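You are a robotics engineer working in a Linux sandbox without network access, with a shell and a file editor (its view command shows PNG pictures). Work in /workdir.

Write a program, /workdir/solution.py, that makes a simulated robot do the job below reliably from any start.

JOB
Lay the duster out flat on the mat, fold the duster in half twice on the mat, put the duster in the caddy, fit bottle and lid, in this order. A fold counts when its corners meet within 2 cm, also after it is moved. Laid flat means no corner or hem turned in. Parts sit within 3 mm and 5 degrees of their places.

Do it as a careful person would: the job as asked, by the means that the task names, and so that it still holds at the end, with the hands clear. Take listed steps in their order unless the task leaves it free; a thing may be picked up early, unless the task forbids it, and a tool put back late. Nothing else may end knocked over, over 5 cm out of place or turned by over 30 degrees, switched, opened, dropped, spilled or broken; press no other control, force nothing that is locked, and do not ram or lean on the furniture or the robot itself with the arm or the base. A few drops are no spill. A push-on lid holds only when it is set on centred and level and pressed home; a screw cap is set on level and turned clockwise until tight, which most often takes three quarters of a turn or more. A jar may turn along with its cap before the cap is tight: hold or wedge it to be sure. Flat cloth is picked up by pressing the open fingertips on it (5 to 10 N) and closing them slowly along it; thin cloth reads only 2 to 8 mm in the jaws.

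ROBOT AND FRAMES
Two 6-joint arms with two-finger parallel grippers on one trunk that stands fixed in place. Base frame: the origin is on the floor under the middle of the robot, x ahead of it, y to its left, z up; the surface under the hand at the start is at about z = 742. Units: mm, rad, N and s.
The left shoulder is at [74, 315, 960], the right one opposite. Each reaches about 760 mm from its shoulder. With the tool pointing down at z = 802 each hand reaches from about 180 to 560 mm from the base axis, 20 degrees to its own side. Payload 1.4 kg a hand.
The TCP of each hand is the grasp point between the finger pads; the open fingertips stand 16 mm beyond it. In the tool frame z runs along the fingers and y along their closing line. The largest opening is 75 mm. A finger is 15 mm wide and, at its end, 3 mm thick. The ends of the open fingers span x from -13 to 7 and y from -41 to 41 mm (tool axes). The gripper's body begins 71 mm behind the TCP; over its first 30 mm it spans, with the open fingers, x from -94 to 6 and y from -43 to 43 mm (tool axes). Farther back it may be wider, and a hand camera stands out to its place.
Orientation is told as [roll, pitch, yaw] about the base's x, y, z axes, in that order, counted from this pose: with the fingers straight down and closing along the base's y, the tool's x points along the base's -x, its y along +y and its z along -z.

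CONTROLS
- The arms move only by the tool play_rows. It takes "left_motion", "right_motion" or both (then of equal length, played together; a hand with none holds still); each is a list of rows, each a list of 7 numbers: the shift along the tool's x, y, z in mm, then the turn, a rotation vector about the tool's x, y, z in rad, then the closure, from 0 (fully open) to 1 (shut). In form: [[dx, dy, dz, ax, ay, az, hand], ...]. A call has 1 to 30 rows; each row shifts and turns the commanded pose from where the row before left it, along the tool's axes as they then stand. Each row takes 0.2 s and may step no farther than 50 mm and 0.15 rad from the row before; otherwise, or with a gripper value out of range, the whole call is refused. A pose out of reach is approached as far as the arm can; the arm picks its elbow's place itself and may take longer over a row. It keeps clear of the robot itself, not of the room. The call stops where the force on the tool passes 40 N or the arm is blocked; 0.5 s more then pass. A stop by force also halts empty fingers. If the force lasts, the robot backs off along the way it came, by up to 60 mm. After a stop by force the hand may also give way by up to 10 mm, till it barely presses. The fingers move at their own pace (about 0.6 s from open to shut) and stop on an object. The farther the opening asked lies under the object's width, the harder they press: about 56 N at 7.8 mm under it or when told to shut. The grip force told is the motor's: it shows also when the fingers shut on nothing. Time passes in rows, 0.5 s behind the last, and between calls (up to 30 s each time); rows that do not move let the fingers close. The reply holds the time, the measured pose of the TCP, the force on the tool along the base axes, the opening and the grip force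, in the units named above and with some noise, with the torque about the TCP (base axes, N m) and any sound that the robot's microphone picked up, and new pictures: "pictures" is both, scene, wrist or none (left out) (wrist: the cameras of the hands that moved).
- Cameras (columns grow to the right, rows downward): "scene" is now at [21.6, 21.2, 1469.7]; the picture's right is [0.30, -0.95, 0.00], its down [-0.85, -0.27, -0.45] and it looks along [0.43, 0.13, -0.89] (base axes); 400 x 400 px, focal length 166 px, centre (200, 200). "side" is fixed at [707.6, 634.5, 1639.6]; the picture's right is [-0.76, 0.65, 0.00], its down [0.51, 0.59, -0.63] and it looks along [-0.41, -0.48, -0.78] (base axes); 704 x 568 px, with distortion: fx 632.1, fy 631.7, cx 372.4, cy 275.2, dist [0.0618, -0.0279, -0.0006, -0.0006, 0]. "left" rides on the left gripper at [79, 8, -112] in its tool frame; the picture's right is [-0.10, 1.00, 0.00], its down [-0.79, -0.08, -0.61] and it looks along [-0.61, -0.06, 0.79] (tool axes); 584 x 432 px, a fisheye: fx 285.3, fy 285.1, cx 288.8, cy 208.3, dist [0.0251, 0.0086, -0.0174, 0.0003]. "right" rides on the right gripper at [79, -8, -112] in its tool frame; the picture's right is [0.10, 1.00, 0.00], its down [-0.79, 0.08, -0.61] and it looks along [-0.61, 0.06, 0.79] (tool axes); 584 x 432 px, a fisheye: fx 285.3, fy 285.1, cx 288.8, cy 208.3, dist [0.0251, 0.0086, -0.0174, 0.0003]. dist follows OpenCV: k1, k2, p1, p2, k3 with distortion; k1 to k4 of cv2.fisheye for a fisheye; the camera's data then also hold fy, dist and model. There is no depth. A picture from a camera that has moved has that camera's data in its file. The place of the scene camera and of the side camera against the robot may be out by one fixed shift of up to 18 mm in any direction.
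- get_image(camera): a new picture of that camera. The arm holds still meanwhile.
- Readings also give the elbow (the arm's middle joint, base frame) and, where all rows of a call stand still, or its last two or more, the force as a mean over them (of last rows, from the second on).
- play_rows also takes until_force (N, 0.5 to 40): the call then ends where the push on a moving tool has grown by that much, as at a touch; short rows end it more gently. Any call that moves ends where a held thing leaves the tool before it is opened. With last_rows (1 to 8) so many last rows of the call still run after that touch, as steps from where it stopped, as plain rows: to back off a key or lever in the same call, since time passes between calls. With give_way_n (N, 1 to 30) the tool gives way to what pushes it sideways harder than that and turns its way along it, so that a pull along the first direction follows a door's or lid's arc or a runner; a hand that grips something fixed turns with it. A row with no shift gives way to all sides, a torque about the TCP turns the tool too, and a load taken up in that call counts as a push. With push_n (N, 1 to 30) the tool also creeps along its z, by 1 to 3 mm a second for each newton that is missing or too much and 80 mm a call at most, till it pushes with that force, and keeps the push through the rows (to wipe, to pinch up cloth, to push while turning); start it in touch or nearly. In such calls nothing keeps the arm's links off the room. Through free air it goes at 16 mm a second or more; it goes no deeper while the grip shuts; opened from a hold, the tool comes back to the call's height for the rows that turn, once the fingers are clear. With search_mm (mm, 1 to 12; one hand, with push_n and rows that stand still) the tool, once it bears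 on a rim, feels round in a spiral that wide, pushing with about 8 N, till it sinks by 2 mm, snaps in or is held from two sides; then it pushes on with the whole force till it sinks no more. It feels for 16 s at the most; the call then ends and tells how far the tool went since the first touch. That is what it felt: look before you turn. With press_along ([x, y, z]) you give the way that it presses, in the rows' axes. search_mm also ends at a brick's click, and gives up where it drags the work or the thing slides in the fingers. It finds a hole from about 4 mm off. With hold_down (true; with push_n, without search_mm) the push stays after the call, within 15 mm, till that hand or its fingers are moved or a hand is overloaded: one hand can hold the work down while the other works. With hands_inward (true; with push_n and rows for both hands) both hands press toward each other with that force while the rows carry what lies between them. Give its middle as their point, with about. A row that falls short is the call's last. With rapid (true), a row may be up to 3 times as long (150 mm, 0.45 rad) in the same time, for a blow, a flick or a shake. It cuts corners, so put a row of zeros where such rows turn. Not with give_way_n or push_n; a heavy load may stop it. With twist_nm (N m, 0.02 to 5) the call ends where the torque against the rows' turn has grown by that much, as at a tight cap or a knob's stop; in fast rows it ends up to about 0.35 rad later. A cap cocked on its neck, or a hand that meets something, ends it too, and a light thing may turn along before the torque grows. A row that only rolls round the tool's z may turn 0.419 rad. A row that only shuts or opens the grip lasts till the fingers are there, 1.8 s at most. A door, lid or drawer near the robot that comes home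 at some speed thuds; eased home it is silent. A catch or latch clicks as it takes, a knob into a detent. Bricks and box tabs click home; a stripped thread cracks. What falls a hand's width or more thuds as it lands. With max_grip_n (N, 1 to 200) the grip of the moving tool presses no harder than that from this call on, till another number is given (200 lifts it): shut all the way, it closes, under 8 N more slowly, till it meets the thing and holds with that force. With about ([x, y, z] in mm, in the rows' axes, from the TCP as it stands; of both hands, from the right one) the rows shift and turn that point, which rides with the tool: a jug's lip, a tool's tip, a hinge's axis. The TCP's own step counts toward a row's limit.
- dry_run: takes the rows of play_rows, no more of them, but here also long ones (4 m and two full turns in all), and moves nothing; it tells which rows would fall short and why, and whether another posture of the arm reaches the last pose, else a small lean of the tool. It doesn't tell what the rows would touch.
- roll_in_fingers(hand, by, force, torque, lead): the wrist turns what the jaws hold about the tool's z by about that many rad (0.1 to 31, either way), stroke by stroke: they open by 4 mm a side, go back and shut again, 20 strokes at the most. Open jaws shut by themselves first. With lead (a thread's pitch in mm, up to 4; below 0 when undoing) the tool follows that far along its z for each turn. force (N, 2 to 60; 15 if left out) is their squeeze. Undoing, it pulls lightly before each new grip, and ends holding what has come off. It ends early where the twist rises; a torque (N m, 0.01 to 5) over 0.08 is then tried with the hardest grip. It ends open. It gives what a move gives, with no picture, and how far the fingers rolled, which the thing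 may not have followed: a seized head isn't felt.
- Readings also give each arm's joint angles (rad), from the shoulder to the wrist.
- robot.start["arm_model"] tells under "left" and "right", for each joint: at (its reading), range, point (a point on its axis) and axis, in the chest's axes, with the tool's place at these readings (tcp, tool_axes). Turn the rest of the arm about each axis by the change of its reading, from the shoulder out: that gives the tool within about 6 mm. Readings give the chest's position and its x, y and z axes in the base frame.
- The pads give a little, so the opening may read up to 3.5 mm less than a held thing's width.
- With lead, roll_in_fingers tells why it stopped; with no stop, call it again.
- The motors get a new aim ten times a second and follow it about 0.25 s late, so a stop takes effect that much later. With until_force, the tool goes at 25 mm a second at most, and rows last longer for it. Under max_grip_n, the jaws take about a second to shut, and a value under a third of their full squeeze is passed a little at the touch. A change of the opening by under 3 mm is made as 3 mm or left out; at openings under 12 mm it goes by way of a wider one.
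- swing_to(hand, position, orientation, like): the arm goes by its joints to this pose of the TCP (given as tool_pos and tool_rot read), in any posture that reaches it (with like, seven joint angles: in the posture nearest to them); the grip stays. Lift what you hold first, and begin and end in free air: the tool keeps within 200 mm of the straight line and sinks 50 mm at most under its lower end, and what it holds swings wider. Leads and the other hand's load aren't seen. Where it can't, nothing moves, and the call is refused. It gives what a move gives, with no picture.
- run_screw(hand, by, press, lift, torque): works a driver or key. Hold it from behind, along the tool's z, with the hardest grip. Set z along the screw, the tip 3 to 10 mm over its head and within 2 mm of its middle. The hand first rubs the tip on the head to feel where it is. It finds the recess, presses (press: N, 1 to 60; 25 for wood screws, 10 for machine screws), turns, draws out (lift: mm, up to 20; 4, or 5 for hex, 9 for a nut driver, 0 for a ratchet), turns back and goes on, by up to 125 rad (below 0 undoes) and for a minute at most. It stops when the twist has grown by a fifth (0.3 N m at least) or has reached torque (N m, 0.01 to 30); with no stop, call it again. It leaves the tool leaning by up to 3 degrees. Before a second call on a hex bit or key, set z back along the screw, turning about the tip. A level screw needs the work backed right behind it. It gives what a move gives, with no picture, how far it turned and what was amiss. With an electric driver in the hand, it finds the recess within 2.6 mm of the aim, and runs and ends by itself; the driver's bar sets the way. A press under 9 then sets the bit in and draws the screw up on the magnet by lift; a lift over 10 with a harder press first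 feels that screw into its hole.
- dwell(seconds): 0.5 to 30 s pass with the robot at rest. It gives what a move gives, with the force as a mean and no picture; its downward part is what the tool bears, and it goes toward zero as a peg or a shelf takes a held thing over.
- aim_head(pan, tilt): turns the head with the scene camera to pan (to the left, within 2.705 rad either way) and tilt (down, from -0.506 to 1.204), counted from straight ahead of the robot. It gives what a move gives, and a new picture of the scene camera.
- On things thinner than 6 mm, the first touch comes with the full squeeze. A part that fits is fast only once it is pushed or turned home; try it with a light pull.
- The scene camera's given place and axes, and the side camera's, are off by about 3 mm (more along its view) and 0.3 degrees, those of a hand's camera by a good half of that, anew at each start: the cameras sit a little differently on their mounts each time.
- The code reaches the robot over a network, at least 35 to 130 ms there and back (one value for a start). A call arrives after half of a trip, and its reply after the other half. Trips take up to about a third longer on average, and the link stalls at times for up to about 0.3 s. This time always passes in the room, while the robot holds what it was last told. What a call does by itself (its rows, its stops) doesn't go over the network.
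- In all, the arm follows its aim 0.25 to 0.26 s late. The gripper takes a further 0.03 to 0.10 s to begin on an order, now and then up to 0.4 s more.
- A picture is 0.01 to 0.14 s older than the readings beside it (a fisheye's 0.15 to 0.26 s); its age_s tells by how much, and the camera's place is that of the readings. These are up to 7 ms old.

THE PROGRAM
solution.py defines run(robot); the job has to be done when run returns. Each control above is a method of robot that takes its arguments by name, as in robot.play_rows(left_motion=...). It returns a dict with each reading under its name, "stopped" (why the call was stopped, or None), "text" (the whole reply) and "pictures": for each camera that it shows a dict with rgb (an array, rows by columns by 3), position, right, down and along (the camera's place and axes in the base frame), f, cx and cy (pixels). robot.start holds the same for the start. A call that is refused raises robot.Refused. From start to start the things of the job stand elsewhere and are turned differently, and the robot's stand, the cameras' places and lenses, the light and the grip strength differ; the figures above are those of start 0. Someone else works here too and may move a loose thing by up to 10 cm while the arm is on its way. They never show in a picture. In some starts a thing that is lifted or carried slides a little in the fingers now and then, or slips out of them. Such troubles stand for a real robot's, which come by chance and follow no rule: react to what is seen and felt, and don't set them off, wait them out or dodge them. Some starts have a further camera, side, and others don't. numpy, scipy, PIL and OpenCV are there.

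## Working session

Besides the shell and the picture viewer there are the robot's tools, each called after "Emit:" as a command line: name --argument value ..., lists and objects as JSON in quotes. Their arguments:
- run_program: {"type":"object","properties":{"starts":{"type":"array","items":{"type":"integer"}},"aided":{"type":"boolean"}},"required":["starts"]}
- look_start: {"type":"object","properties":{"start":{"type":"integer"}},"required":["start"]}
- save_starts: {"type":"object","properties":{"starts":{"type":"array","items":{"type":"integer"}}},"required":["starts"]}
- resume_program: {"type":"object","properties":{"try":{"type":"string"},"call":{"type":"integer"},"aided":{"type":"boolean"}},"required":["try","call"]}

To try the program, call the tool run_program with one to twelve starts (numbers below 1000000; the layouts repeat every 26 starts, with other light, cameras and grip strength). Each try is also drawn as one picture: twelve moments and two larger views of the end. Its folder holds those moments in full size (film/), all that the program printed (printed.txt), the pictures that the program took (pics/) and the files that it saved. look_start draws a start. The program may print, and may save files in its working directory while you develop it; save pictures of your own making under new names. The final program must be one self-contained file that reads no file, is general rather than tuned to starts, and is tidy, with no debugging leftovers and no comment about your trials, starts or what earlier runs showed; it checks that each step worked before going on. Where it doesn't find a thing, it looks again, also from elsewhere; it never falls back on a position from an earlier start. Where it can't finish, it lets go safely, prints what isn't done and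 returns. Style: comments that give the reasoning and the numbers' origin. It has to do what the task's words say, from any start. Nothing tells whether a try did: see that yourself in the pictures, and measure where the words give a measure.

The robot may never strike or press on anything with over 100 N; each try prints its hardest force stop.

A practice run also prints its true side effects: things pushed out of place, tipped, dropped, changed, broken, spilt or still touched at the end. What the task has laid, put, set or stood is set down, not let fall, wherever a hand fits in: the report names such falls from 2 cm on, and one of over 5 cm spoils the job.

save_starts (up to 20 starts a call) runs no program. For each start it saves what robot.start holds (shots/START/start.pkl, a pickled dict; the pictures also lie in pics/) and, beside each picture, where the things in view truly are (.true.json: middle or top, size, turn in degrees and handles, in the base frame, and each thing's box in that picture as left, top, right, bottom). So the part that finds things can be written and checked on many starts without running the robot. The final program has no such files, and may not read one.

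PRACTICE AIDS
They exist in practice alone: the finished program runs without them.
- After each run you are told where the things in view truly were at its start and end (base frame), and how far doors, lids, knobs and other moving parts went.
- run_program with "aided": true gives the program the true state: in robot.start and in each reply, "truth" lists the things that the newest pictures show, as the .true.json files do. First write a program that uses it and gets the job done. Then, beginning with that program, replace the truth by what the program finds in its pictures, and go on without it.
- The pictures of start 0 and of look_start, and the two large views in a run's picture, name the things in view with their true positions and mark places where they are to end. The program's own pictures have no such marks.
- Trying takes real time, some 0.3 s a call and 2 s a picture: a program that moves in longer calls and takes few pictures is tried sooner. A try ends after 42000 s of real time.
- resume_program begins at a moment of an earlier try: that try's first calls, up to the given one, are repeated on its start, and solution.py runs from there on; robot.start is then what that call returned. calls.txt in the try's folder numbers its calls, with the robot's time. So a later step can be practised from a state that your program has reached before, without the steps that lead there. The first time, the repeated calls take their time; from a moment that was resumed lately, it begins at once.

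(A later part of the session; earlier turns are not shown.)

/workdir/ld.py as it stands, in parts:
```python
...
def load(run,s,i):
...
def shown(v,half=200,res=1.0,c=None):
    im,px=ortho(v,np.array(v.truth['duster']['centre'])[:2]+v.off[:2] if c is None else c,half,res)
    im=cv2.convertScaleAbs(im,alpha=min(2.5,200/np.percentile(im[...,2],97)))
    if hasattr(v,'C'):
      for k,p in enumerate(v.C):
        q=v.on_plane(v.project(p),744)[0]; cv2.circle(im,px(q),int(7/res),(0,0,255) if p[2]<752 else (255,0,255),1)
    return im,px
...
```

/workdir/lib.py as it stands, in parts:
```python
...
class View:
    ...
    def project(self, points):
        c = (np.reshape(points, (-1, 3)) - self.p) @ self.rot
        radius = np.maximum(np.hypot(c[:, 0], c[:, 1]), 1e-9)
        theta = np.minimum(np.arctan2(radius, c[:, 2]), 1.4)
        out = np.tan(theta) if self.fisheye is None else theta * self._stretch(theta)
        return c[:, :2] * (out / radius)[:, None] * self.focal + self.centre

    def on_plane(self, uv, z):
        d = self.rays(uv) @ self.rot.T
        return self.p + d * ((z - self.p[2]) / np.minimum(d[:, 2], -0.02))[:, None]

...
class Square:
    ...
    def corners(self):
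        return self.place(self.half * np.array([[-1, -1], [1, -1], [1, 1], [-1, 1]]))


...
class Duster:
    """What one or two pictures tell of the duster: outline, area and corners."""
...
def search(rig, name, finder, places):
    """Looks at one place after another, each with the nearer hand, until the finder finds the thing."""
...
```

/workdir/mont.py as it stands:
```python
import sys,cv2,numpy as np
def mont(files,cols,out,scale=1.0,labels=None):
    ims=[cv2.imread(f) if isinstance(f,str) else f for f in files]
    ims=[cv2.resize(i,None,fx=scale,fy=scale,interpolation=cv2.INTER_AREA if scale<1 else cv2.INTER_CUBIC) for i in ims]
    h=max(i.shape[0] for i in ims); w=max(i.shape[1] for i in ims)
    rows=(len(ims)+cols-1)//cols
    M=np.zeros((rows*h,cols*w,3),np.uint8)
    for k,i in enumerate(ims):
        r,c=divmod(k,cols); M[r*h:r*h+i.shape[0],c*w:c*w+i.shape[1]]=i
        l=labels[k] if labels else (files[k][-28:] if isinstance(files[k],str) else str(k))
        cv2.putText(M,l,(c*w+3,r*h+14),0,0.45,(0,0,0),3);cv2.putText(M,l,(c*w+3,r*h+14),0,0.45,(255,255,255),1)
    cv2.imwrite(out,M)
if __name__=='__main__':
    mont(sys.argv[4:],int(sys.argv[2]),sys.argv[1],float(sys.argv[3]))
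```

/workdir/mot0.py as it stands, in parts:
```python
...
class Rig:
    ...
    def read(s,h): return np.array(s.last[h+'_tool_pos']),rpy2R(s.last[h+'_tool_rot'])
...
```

```bash
cd /workdir; for s in 12 13 14 15 16 17 18 19 20 21 22 23; do echo "== $s"; grep -E 'ROUND|FOLD|DONE|FLATTEN|FAILED|TIME' runs/011_start$s/dev.txt | cut -c1-200 | sed 's/gaps.*unseen/un/' | grep -v 'no longer\|out of reach'; done
```

```text
== 12
[19 40s] ROUND 0 spread 0.20 true 0.24 top 806.00 un 0 [0.18, 0.15, 0.13, 0.09, 0.05, 0.03]  style 0 False 1
[69 127s] ROUND 1 spread 0.50 true 0.49 top 771.00 un 0 [0.76, 0.53, 0.29, 0.08, 0.05, 0.03]  style 1 False 2
[107 184s] ROUND 2 spread 0.75 true 0.78 top 761.00 un 0 [0.45, 0.44, 0.42, 0.04, 0.04, 0.02]  style 2 False 0
[133 228s] ROUND 3 spread 0.80 true 0.81 top 761.00 un 0 [0.96, 0.73, 0.43, 0.37, 0.02]  style 0 True 1
[159 272s] ROUND 4 spread 0.71 true 0.72 top 759.00 un 0 [1.0, 0.76, 0.6, 0.15, 0.06, 0.05]  style 1 False 2
[186 316s] ROUND 5 spread 0.70 true 0.71 top 777.00 un 0 [0.9, 0.27, 0.13, 0.09, 0.07, 0.05]  style 2 False 0
[186 316s] FLATTEN ENDED 0.70
[199 348s] FAILED the jaws missed the bottle
[214 377s] FAILED the jaws missed the bottle
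[250 438s] FAILED the jaws missed the bottle
[313 550s] FAILED stopped in row 7 (left hand): the force on the tool passed its limit at 45 N (the readings are from after the stop); the commanded pose is now the measured one
[349 619s] TIME UP
== 13
[19 35s] ROUND 0 spread 0.22 true 0.24 top 817.00 un 0 [0.34, 0.14, 0.1, 0.09, 0.06, 0.02]  style 1 False 2
[46 89s] ROUND 1 spread 0.27 true 0.29 top 806.00 un 0 [0.59, 0.38, 0.15, 0.11, 0.07, 0.04]  style 2 False 0
[71 140s] ROUND 2 spread 0.24 true 0.27 top 794.00 un 0 [0.54, 0.19, 0.18, 0.14, 0.08, 0.05]  style 0 False 1
[98 195s] ROUND 3 spread 0.30 true 0.32 top 775.00 un 0 [0.34, 0.34, 0.14, 0.1, 0.07, 0.03]  style 1 True 2
[125 250s] ROUND 4 spread 0.20 true 0.23 top 781.00 un 0 [0.39, 0.29, 0.15, 0.05, 0.04, 0.01]  style 2 False 0
[151 302s] ROUND 5 spread 0.16 true 0.18 top 800.00 un 0 [0.14, 0.12, 0.07, 0.06, 0.05, 0.03]  style 0 False 1
[151 302s] FLATTEN ENDED 0.16
[195 382s] DONE bottle
[239 457s] DONE lid
== 14
[19 35s] ROUND 0 spread 0.19 true 0.21 top 806.00 un 0 [0.44, 0.27, 0.23, 0.08, 0.07, 0.06]  style 2 False 0
[61 108s] ROUND 1 spread 0.49 true 0.50 top 777.00 un 0 [1.0, 0.43, 0.38, 0.32, 0.14]  style 0 False 1
[96 169s] ROUND 2 spread 0.49 true 0.51 top 775.00 un 0 [0.99, 0.22, 0.1, 0.06, 0.01]  style 1 False 2
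[136 244s] ROUND 3 spread 0.62 true 0.61 top 771.00 un 0 [1.0, 0.25, 0.1, 0.04, 0.03]  style 2 True 0
[181 324s] ROUND 4 spread 0.45 true 0.47 top 768.00 un 0 [0.12, 0.12, 0.07, 0.06, 0.06]  style 0 False 1
[181 324s] FLATTEN ENDED 0.45
[225 404s] DONE bottle
[302 544s] FAILED stopped in row 8 (right hand): the held thing left the tool; the commanded pose is now the measured one
[331 597s] DONE lid
== 15
[19 39s] ROUND 0 spread 0.21 true 0.23 top 810.00 un 0 [0.51, 0.42, 0.08, 0.05, 0.05, 0.05]  style 0 False 2
[65 122s] ROUND 1 spread 0.52 true 0.54 top 766.00 un 0 [0.85, 0.75, 0.13]  style 1 False 0
[91 162s] ROUND 2 spread 0.87 true 0.88 top 767.00 un 0 [1.0, 0.44, 0.21, 0.06, 0.03, 0.02]  style 2 True 1
[118 205s] ROUND 3 spread 0.98 true 0.98 top 752.00 un 0 [0.98, 0.86, 0.73, 0.56]  style 0 False 2
[145 250s] ROUND 4 spread 0.93 true 0.93 top 772.00 un 0 [1.0, 1.0, 0.98, 0.39, 0.04]  style 1 False 0
[145 250s] FLATTEN ENDED 0.93
[162 275s] FAILED cloth stopped in row 8 (left hand): the force on the tool passed its limit at 79 N (the readings are from after the stop); the commanded pose is now the measured one
[326 584s] TIME UP
== 16
[19 32s] ROUND 0 spread 0.16 true 0.19 top 811.00 un 0 [0.3, 0.22, 0.21, 0.08, 0.08, 0.04]  style 1 False 0
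[43 78s] ROUND 1 spread 0.15 true 0.16 top 801.00 un 0 [0.23, 0.21, 0.17, 0.11, 0.1, 0.06]  style 2 False 1
[74 147s] ROUND 2 spread 0.15 true 0.17 top 801.00 un 0 [0.13, 0.13, 0.07, 0.06, 0.05, 0.04]  style 0 True 2
[102 202s] ROUND 3 spread 0.24 true 0.26 top 778.00 un 0 [0.27, 0.17, 0.11, 0.08, 0.08, 0.07]  style 1 False 0
[119 244s] ROUND 4 spread 0.18 true 0.21 top 818.00 un 0 [0.1, 0.07, 0.06, 0.06, 0.04, 0.03]  style 2 False 1
[147 300s] ROUND 5 spread 0.21 true 0.23 top 810.00 un 0 [0.56, 0.27, 0.14, 0.08, 0.08, 0.04]  style 0 False 2
[147 300s] FLATTEN ENDED 0.21
[199 400s] DONE bottle
[212 419s] FAILED the jaws missed the lid
[314 606s] TIME UP
== 17
[19 40s] ROUND 0 spread 0.16 true 0.18 top 811.00 un 0 [0.34, 0.25, 0.09, 0.09, 0.03, 0.03]  style 2 False 1
[61 115s] ROUND 1 spread 0.27 true 0.30 top 786.00 un 0 [0.76, 0.62, 0.28, 0.23, 0.12, 0.09]  style 0 False 2
[88 169s] ROUND 2 spread 0.28 true 0.29 top 788.00 un 0 [0.42, 0.19, 0.15, 0.06, 0.03, 0.02]  style 1 True 0
[114 222s] ROUND 3 spread 0.30 true 0.32 top 786.00 un 0 [0.61, 0.3, 0.3, 0.21, 0.09, 0.04]  style 2 False 1
[141 278s] ROUND 4 spread 0.34 true 0.35 top 789.00 un 0 [0.44, 0.21, 0.11, 0.07, 0.06, 0.05]  style 0 False 2
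[168 334s] ROUND 5 spread 0.27 true 0.28 top 779.00 un 0 [0.42, 0.24, 0.21, 0.09, 0.07, 0.06]  style 1 False 0
[168 334s] FLATTEN ENDED 0.27
[212 416s] DONE bottle
[256 492s] DONE lid
== 18
[19 35s] ROUND 0 spread 0.20 true 0.23 top 806.00 un 0 [0.26, 0.22, 0.12, 0.06, 0.05, 0.04]  style 0 False 0
[62 110s] ROUND 1 spread 0.46 true 0.46 top 785.00 un 0 [0.71, 0.15, 0.15, 0.13, 0.1, 0.0]  style 1 True 1
[91 156s] ROUND 2 spread 0.95 true 0.96 top 757.00 un 0 [1.0, 1.0, 0.21, 0.14, 0.1, 0.05]  style 2 False 2
[117 196s] ROUND 3 spread 0.97 true 0.98 top 757.00 un 0 [1.0, 0.84, 0.8, 0.39, 0.02, 0.0]  style 0 False 0
[150 247s] ROUND 4 spread 0.91 true 0.92 top 762.00 un 0 [0.9, 0.77, 0.37, 0.16, 0.03, 0.02]  style 1 False 1
[150 247s] FLATTEN ENDED 0.91
[167 274s] FAILED cloth stopped in row 9 (left hand): the force on the tool passed its limit at 56 N (the readings are from after the stop); the commanded pose is now the measured one
[323 584s] TIME UP
== 19
[22 41s] ROUND 0 spread 0.15 true 0.17 top 808.00 un 0 [0.46, 0.4, 0.22, 0.09, 0.08, 0.07]  style 1 False 1
[49 97s] ROUND 1 spread 0.13 true 0.15 top 804.00 un 0 [0.13, 0.09, 0.09, 0.03, 0.01]  style 2 True 2
[76 156s] ROUND 2 spread 0.27 true 0.28 top 790.00 un 0 [0.83, 0.14, 0.12, 0.06, 0.03, 0.02]  style 0 False 0
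[120 237s] ROUND 3 spread 0.48 true 0.49 top 776.00 un 0 [0.87, 0.62, 0.4, 0.1, 0.06]  style 1 False 1
[147 280s] ROUND 4 spread 0.95 true 0.95 top 757.00 un 0 [1.0, 0.9, 0.51, 0.2, 0.17, 0.06]  style 2 False 2
[147 280s] FLATTEN ENDED 0.95
[173 320s] FOLD size [147.9 291.8] at [391.6  -9.1] yaw 0.25 stray -4.12 3.71 spread 0.50 gaps [297.1   3.6 295.4   2.2 295.9 296.6] top 753.00 open 0.51
[173 320s] DONE fold1
[195 352s] FOLD size [133.8 210.8] at [395.5 -45. ] yaw -0.19 stray -24.53 28.61 spread 0.31 gaps [126.8 133.4   9.  111.6 118.3 125.8] top 782.00 open 0.33
[195 352s] DONE fold2
[220 399s] FOLD size [115.  235.2] at [ 362.9 -364.1] yaw 0.03 stray -28.94 38.78 spread 0.31 gaps [ 65.5 182.7  32.6 123.1 153.1 151.4] top 815.00 open 0.26
[220 399s] DONE away
[305 583s] FAILED stopped in row 6 (left hand): the held thing left the tool; the commanded pose is now the measured one
[340 642s] FAILED the jaws missed the lid
[371 701s] TIME UP
== 20
[19 37s] ROUND 0 spread 0.21 true 0.23 top 807.00 un 0 [0.23, 0.05, 0.05, 0.04, 0.04, 0.04]  style 2 False 2
[46 92s] ROUND 1 spread 0.30 true 0.32 top 782.00 un 0 [0.88, 0.33, 0.28, 0.14, 0.07, 0.06]  style 0 True 0
[91 176s] ROUND 2 spread 0.53 true 0.53 top 768.00 un 0 [1.0, 0.23, 0.13, 0.11, 0.11, 0.07]  style 1 False 1
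[122 229s] ROUND 3 spread 0.75 true 0.75 top 763.00 un 0 [1.0, 0.66, 0.19, 0.13, 0.08, 0.04]  style 2 False 2
[173 298s] ROUND 4 spread 0.34 true 0.75 top 763.00 un 396 [0.89, 0.87, 0.2]  style 0 False 0
[173 298s] FLATTEN ENDED 0.34
[200 334s] FAILED the jaws missed the bottle
[206 346s] FAILED stopped in row 10 (left hand): the force on the tool passed its limit at 46 N (the readings are from after the stop); the commanded pose is now the measured one
[257 430s] FAILED stopped in row 17 (left hand): the force on the tool passed its limit at 88 N (the readings are from after the stop); the commanded pose is now the measured one
[321 542s] FAILED the caddy was not found
[359 603s] TIME UP
== 21
[19 39s] ROUND 0 spread 0.18 true 0.22 top 805.00 un 0 [0.34, 0.27, 0.16, 0.11, 0.06, 0.02]  style 0 True 1
[66 125s] ROUND 1 spread 0.50 true 0.53 top 773.00 un 0 [0.59, 0.29, 0.25, 0.14, 0.14, 0.11]  style 1 False 2
[94 168s] ROUND 2 spread 0.94 true 0.94 top 773.00 un 0 [1.0, 1.0, 0.9, 0.12, 0.04]  style 2 False 0
[120 210s] ROUND 3 spread 0.95 true 0.96 top 757.00 un 0 [1.0, 0.9, 0.59, 0.3, 0.07, 0.06]  style 0 False 1
[134 233s] FAILED stopped in row 4 (right hand): the arm was blocked (hand on something outside); the commanded pose is now the measured one
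[140 247s] ROUND 4 spread 0.91 true 0.92 top 767.00 un 0 [1.0, 0.72, 0.3, 0.14, 0.04, 0.02]  style 1 True 2
[140 247s] FLATTEN ENDED 0.91
[166 287s] FOLD size [147.9 298.7] at [406.8 102.2] yaw 0.06 stray -10.42 12.69 spread 0.51 gaps [ 25.6 292.6  47.8 289.  268.7 311.3] top 757.00 open 0.52
[166 287s] DONE fold1
[189 320s] FOLD size [128.1 235.4] at [405.6  93.3] yaw 0.23 stray -31.16 24.30 spread 0.32 gaps [110.6 204.  137.3  31.8 144.6 134.1] top 777.00 open 0.33
[189 320s] DONE fold2
[212 358s] FOLD size [142. 203.] at [ 383.3 -156. ] yaw 0.05 stray -44.13 26.34 spread 0.30 gaps [145.6  50.7 156.7  49.2 173.2 142.8] top 816.00 open 0.29
[212 358s] DONE away
[264 455s] DONE bottle
[277 477s] FAILED the jaws missed the lid
[325 577s] FAILED the caddy was not found
[370 658s] TIME UP
== 22
[21 41s] ROUND 0 spread 0.18 true 0.20 top 811.00 un 0 [0.45, 0.23, 0.15, 0.15, 0.04, 0.04]  style 1 True 2
[49 100s] ROUND 1 spread 0.29 true 0.31 top 791.00 un 0 [0.73, 0.39, 0.07, 0.07, 0.03, 0.03]  style 2 False 0
[93 180s] ROUND 2 spread 0.47 true 0.48 top 772.00 un 0 [0.38, 0.12, 0.07, 0.05]  style 0 False 1
[130 237s] ROUND 3 spread 0.45 true 0.48 top 772.00 un 0 [0.43, 0.16, 0.06]  style 1 False 2
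[189 335s] ROUND 4 spread 0.33 true 0.35 top 787.00 un 0 [0.31, 0.18, 0.06, 0.05, 0.05, 0.05]  style 2 True 0
[189 335s] FLATTEN ENDED 0.33
[236 425s] FAILED stopped in row 5 (left hand): the force on the tool passed its limit at 45 N (the readings are from after the stop); the commanded pose is now the measured one
[309 566s] FAILED the caddy was not found
[345 629s] FAILED the caddy was not found
[349 639s] TIME UP
== 23
[19 40s] ROUND 0 spread 0.19 true 0.22 top 819.00 un 0 [0.43, 0.41, 0.11, 0.11, 0.1, 0.05]  style 2 True 0
[46 94s] ROUND 1 spread 0.29 true 0.32 top 784.00 un 0 [0.65, 0.31, 0.25, 0.22, 0.11, 0.09]  style 0 False 1
[90 174s] ROUND 2 spread 0.52 true 0.54 top 783.00 un 0 [0.78, 0.27, 0.11, 0.09, 0.07, 0.05]  style 1 False 2
[142 265s] ROUND 3 spread 0.59 true 0.59 top 767.00 un 0 [1.0, 1.0, 0.46, 0.26, 0.1, 0.01]  style 2 False 0
[169 308s] ROUND 4 spread 0.91 true 0.91 top 765.00 un 0 [1.0, 0.9, 0.72, 0.53, 0.04, 0.02]  style 0 True 1
[169 308s] FLATTEN ENDED 0.91
[195 345s] FOLD size [149.2 293.2] at [385.8  -3.4] yaw -0.17 stray -7.72 11.56 spread 0.51 gaps [296.1  11.9 292.   38.1 306.7 282. ] top 764.00 open 0.53
[195 345s] DONE fold1
[217 379s] FOLD size [139.2 211.8] at [383.7 -23.6] yaw -0.69 stray -22.77 21.51 spread 0.32 gaps [106.5 144.8  21.2 115.4 131.  125.2] top 775.00 open 0.33
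[217 379s] DONE fold2
[240 415s] FOLD size [137.4 203.5] at [ 419.6 -265.8] yaw 0.06 stray -31.59 33.11 spread 0.31 gaps [  8.2 195.1 127.8 125.3 192.6 122.1] top 814.00 open 0.29
[240 415s] DONE away
[288 525s] FAILED the caddy was not found
[321 610s] FAILED the caddy was not found
[354 697s] FAILED the caddy was not found
[361 718s] TIME UP
```

```bash
cd /workdir; cat > rv.py <<'E'
import sys,re
from ld import *
# rv.py run starts : top-down of the last survey before each ROUND/FOLD line
run=sys.argv[1]; ims=[];labs=[]; cols=int(sys.argv[3]) if len(sys.argv)>3 else 7
for s in sys.argv[2].split(','):
    last=None; row=[]
    for l in open(f'runs/{run}_start{s}/dev.txt'):
        m=re.search(r'view (\d+) look_at',l)
        if m: last=int(m[1])
        m=re.search(r'PINCH (left|right) (\w+) .* own (\d) (\S+)',l)
        if m and row: row[-1][1]+=' %s%s%s'%(m[1][0].upper() if m[2]=='Corner' else m[1][0],m[3],'' if float(m[4])<8 else '~')
        m=re.search(r'lifted \[(.*)\]',l)
        if m and row: row[-1][1]+=''.join('+' if .9<float(w)<20 else '-' for w in m[1].split(','))
        if 'ROUND' in l or 'FOLD' in l: row.append([last,f's{s}' if not row else ''])
    for i,lab in (row+[[None,'']]*cols)[:cols]:
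        if i is None: ims.append(np.zeros((10,10,3),np.uint8)); labs.append(''); continue
        v=load(run,s,i); im,px=shown(v,260,2.0,v.mat.centre-(30,0))
        if hasattr(v,'C'):
          for k,p in enumerate(v.C): cv2.putText(im,str(k),px(v.on_plane(v.project(p),744)[0]+(5,-8,0)),0,.45,(0,0,200),1)
        ims.append(im); labs.append(lab)
mont(ims,cols,'v/a.png',1.0,labs)
E
python3 rv.py 011 12,13,14,15,16,17 6
```

```text
(no output)
```

View /workdir/v/a.png

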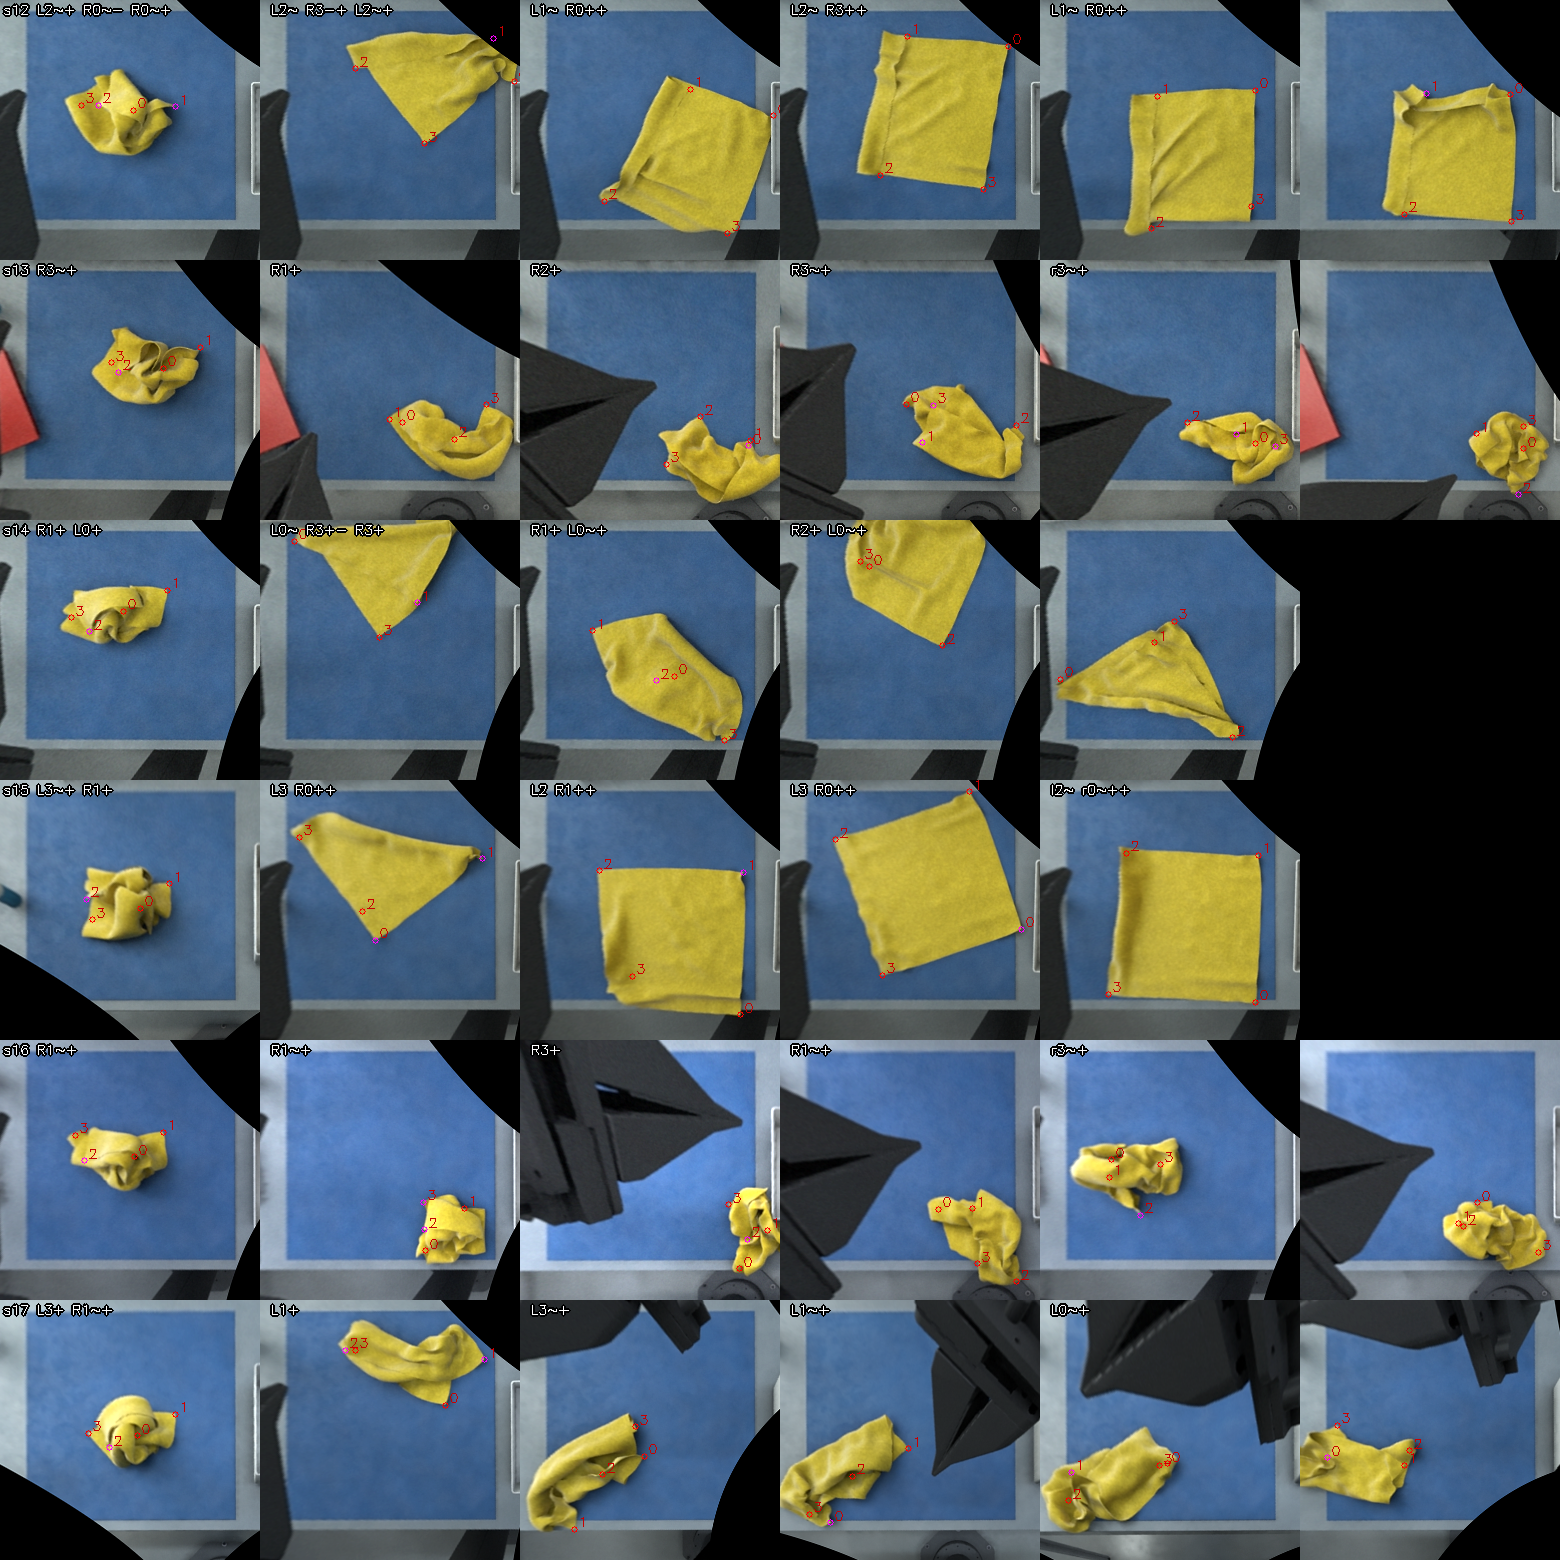

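```bash
cd /workdir; python3 rv.py 011 18,19,20,21,22,23 7
```

```text
(no output)
```

View /workdir/v/a.png

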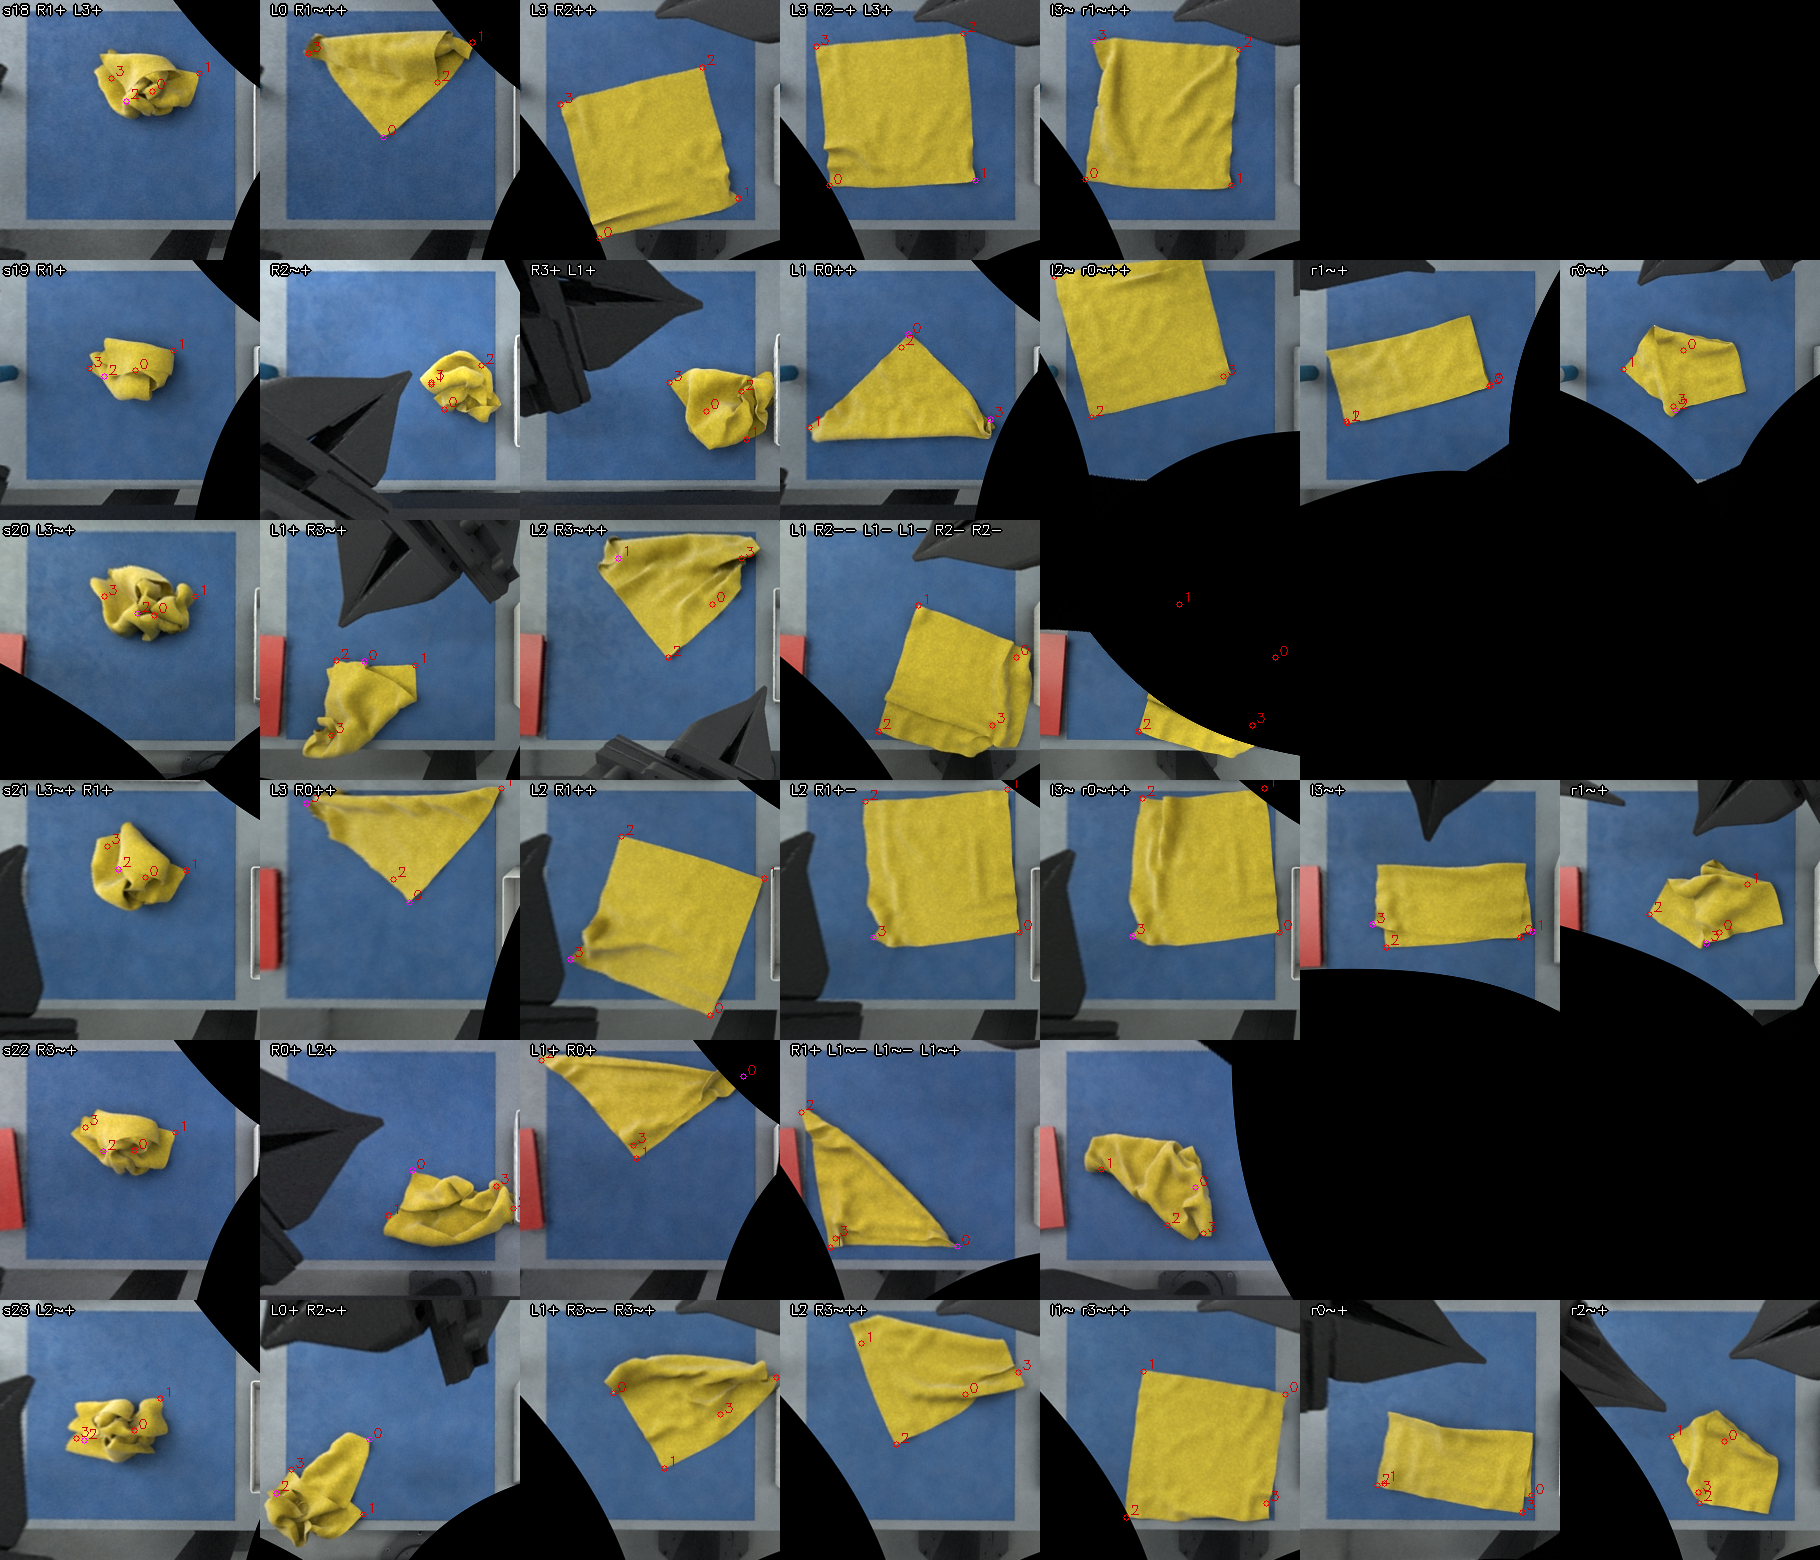

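```bash
cd /workdir; sed -n '/ROUND 0/,/ROUND 3/p' runs/011_start13/dev.txt | cut -c1-260; ls runs/011_start13 runs/011_start13/film
```

```text
[19 35s] ROUND 0 spread 0.22 true 0.24 top 817.00 gaps [ 87.1 152.4  60.  103.6  74.9 182.5] unseen 0 [0.34, 0.14, 0.1, 0.09, 0.06, 0.02]  style 1 False 2
[19 35s] pair 0.07 0.07
[22 42s] view 9 pinch right 197 [-2.9 -2.9 -3.3  0.1  0.4 -0.1] [[495, -65, 743], [535, -142, 750], [484, -2, 782], [506, 38, 743]] 0.24
[26 47s] PINCH right Corner [467.   65.9 744. ] q 0.34 angle 1.65 own 3 40.11 bite 44 draw 22.00 cost 0.02 yaw 142 pitch -0.00 shift [0. 0. 0.] err [-5.1 -4.3  0.8] F [-6.7 -6.8  8. ]
[27 49s] shut [1.8]
[28 51s] lifted [1.8]
[33 69s] view 10 look_at left 228 [ 0.2  0.7 -0.5  0.  -0.   0. ] [[397, -17, 745], [398, 4, 744], [352, -128, 743], [355, -182, 784]] 0.24
[36 72s] view 11 landed right 0 [0. 0. 0. 0. 0. 0.] [[390, -21, 745], [397, 4, 743], [354, -128, 743], [353, -171, 743]] 0.25
[36 72s]   tips right [ 297.6 -186.9  743.9] w 1.80
[38 74s] view 12 opened right 0 [0. 0. 0. 0. 0. 0.] [[388, -24, 745], [396, 4, 744], [352, -127, 743], [374, -168, 747]] 0.26
[38 74s]   tips right [ 316.5 -195.3  743.4] w 43.50
[42 82s] view 13 look_at left 215 [-0.3 -1.1 -0.4 -0.1  0.  -0.1] [[386, -25, 745], [393, 3, 744], [353, -127, 743], [422, -191, 743]] 0.29
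[43 82s] view 14 look_at right 220 [-0.4  0.2  0.2 -0.  -0.1  0.1] [[386, -25, 745], [393, 3, 744], [353, -127, 743], [422, -191, 743]] 0.29
[45 89s] view 15 look_at left 255 [ 0.4 -0.  -0.3  0.  -0.1 -0.1] [[386, -25, 745], [393, 3, 744], [353, -127, 743], [422, -191, 743]] 0.29
[46 89s] view 16 look_at right 155 [-2.   0.8  0.2  0.1  0.2  0.2] [[386, -25, 745], [393, 3, 744], [353, -127, 743], [422, -191, 743]] 0.29
[46 89s] ROUND 1 spread 0.27 true 0.29 top 806.00 gaps [ 28.9 136.   94.1 169.9 107.2 196.2] unseen 0 [0.59, 0.38, 0.15, 0.11, 0.07, 0.04]  style 2 False 0
[46 89s] pair 0.13 0.13
[49 96s] view 17 pinch right 99 [-2.  -0.6  0.5  0.1  0.1  0.2] [[386, -25, 745], [393, 3, 744], [353, -127, 743], [422, -191, 743]] 0.29
[52 99s] PINCH right Corner [379.8  -1.8 745.2] q 0.59 angle 1.58 own 1 1.83 bite 48 draw 24.00 cost 0.00 yaw 122 pitch -0.00 shift [0. 0. 0.] err [-1.5 -0.8  0.7] F [ 0.1 -1.5  8.2]
[53 101s] shut [3.0]
[54 103s] lifted [2.8]
[59 121s] view 18 look_at left 218 [-0.1  0.2 -0.2 -0.  -0.  -0. ] [[325, -179, 842], [336, -177, 813], [402, -117, 743], [300, -37, 744]] 0.22
[62 124s] view 19 landed right 0 [0. 0. 0. 0. 0. 0.] [[321, -181, 761], [338, -187, 743], [400, -103, 743], [302, -36, 746]] 0.25
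[62 124s]   tips right [ 299.1 -187.4  745.8] w 2.80
[64 126s] view 20 opened right 0 [0. 0. 0. 0. 0. 0.] [[330, -188, 761], [347, -197, 743], [398, -99, 743], [303, -32, 743]] 0.27
[64 126s]   tips right [ 312.8 -193.7  744.1] w 48.30
[67 132s] view 21 look_at left 213 [-0.5 -0.9 -0.5 -0.   0.  -0.1] [[336, -199, 761], [351, -199, 743], [398, -99, 743], [303, -32, 743]] 0.27
[68 132s] view 22 look_at right 231 [-0.3  0.9  0.1  0.  -0.   0.1] [[336, -199, 761], [351, -199, 743], [398, -99, 743], [303, -32, 743]] 0.27
[70 140s] view 23 look_at left 124 [-1.  -0.9 -0.  -0.1  0.1 -0.2] [[336, -199, 761], [351, -199, 743], [398, -99, 743], [303, -32, 743]] 0.27
[71 140s] view 24 look_at right 218 [-0.1 -0.6 -0.1 -0.1  0.  -0.1] [[336, -199, 761], [351, -199, 743], [398, -99, 743], [303, -32, 743]] 0.27
[71 140s] ROUND 2 spread 0.24 true 0.27 top 794.00 gaps [ 23.4 110.5 116.2 171.2 119.  173.8] unseen 0 [0.54, 0.19, 0.18, 0.14, 0.08, 0.05]  style 0 False 1
[74 147s] view 25 pinch right 261 [ 1.1  0.2 -0.3 -0.1 -0.1  0.1] [[336, -199, 761], [351, -199, 743], [398, -99, 743], [303, -32, 743]] 0.27
[78 152s] PINCH right Corner [ 381.1 -100.8  745.4] q 0.54 angle 1.30 own 2 3.92 bite 40 draw 20.00 cost 0.02 yaw 39 pitch -0.00 shift [ 0.7 -0.8  0. ] err [-0.9  0.5  0.4] F [ 2.5  1.8 10.4]
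[79 154s] shut [2.3]
[80 155s] lifted [2.3]
[85 173s] view 26 look_at left 236 [-0.1  0.4 -0.2  0.   0.  -0.1] [[421, 9, 743], [347, -31, 763], [335, -166, 816], [419, -50, 766]] 0.29
[88 177s] view 27 landed right 0 [0. 0. 0. 0. 0. 0.] [[422, 9, 743], [343, -33, 764], [340, -173, 752], [414, -56, 764]] 0.31
[88 177s]   tips right [ 300.7 -185.9  745.7] w 2.30
[90 179s] view 28 opened right 0 [0. 0. 0. 0. 0. 0.] [[423, 9, 743], [341, -34, 764], [352, -178, 750], [413, -56, 764]] 0.31
[90 179s]   tips right [ 311.2 -190.4  744.3] w 40.50
[94 187s] view 29 look_at left 223 [-0.3 -1.4 -0.1 -0.1 -0.  -0.1] [[423, 9, 743], [342, -34, 764], [381, -212, 743], [413, -56, 764]] 0.32
[95 187s] view 30 look_at right 244 [ 0.3 -0.2  0.2 -0.  -0.  -0.1] [[423, 9, 743], [342, -34, 764], [381, -212, 743], [413, -56, 764]] 0.32
[97 195s] view 31 look_at left 295 [-0.1 -0.1  0.1 -0.2 -0.1  0.1] [[423, 9, 743], [342, -34, 764], [381, -212, 743], [413, -56, 764]] 0.32
[98 195s] view 32 look_at right 208 [ 0.   0.  -0.1 -0.1  0.   0. ] [[423, 9, 743], [342, -34, 764], [381, -212, 743], [413, -56, 764]] 0.32
[98 195s] ROUND 3 spread 0.30 true 0.32 top 775.00 gaps [ 94.1 183.4 160.6  69.  225.   74.3] unseen 0 [0.34, 0.34, 0.14, 0.1, 0.07, 0.03]  style 1 True 2
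runs/011_start13:
calls.txt
dev.txt
film
film.png
pics
printed.txt
solution.py
views

runs/011_start13/film:
00_0s.png
01_26s.png
02_49s.png
03_76s.png
04_101s.png
05_132s.png
06_159s.png
07_199s.png
08_250s.png
09_316s.png
10_370s.png
11_459s.png
```

```bash
cd /workdir; cat > t24.py <<'E'
import sys,re
from ld import *
# views right after draw_out (single look_at followed by not a look_at)
run=sys.argv[1]; ims=[];labs=[]
for s in sys.argv[2].split(','):
    L=open(f'runs/{run}_start{s}/dev.txt').read().split('\n')
    for k,l in enumerate(L):
        m=re.search(r'view (\d+) look_at',l)
        if m and 'lifted' in L[k-1]:
            v=load(run,s,int(m[1])); im,px=shown(v,280,2.0,v.mat.centre-(50,0))
            for j,p in enumerate(v.C): cv2.putText(im,str(j),px(v.on_plane(v.project(p),744)[0]+(5,-8,0)),0,.45,(0,0,200),1)
            try:
              d=Duster([v],v.mat.centre)
              for c in d.corners[:5]: cv2.putText(im,'%.0f'%(100*c.quality),px(c.tip+(-14,10,0)),0,.35,(255,255,255),1)
            except Failed: pass
            ims.append(im); labs.append(f's{s} v{m[1]} '+('2nd' if 'pinch' in L[k+1] else 'NONE'))
mont(ims,7,'v/a.png',1.0,labs)
E
python3 t24.py 011 12,13,14,15,16,17,18,19,20,21,22,23
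```

```text
(no output)
```

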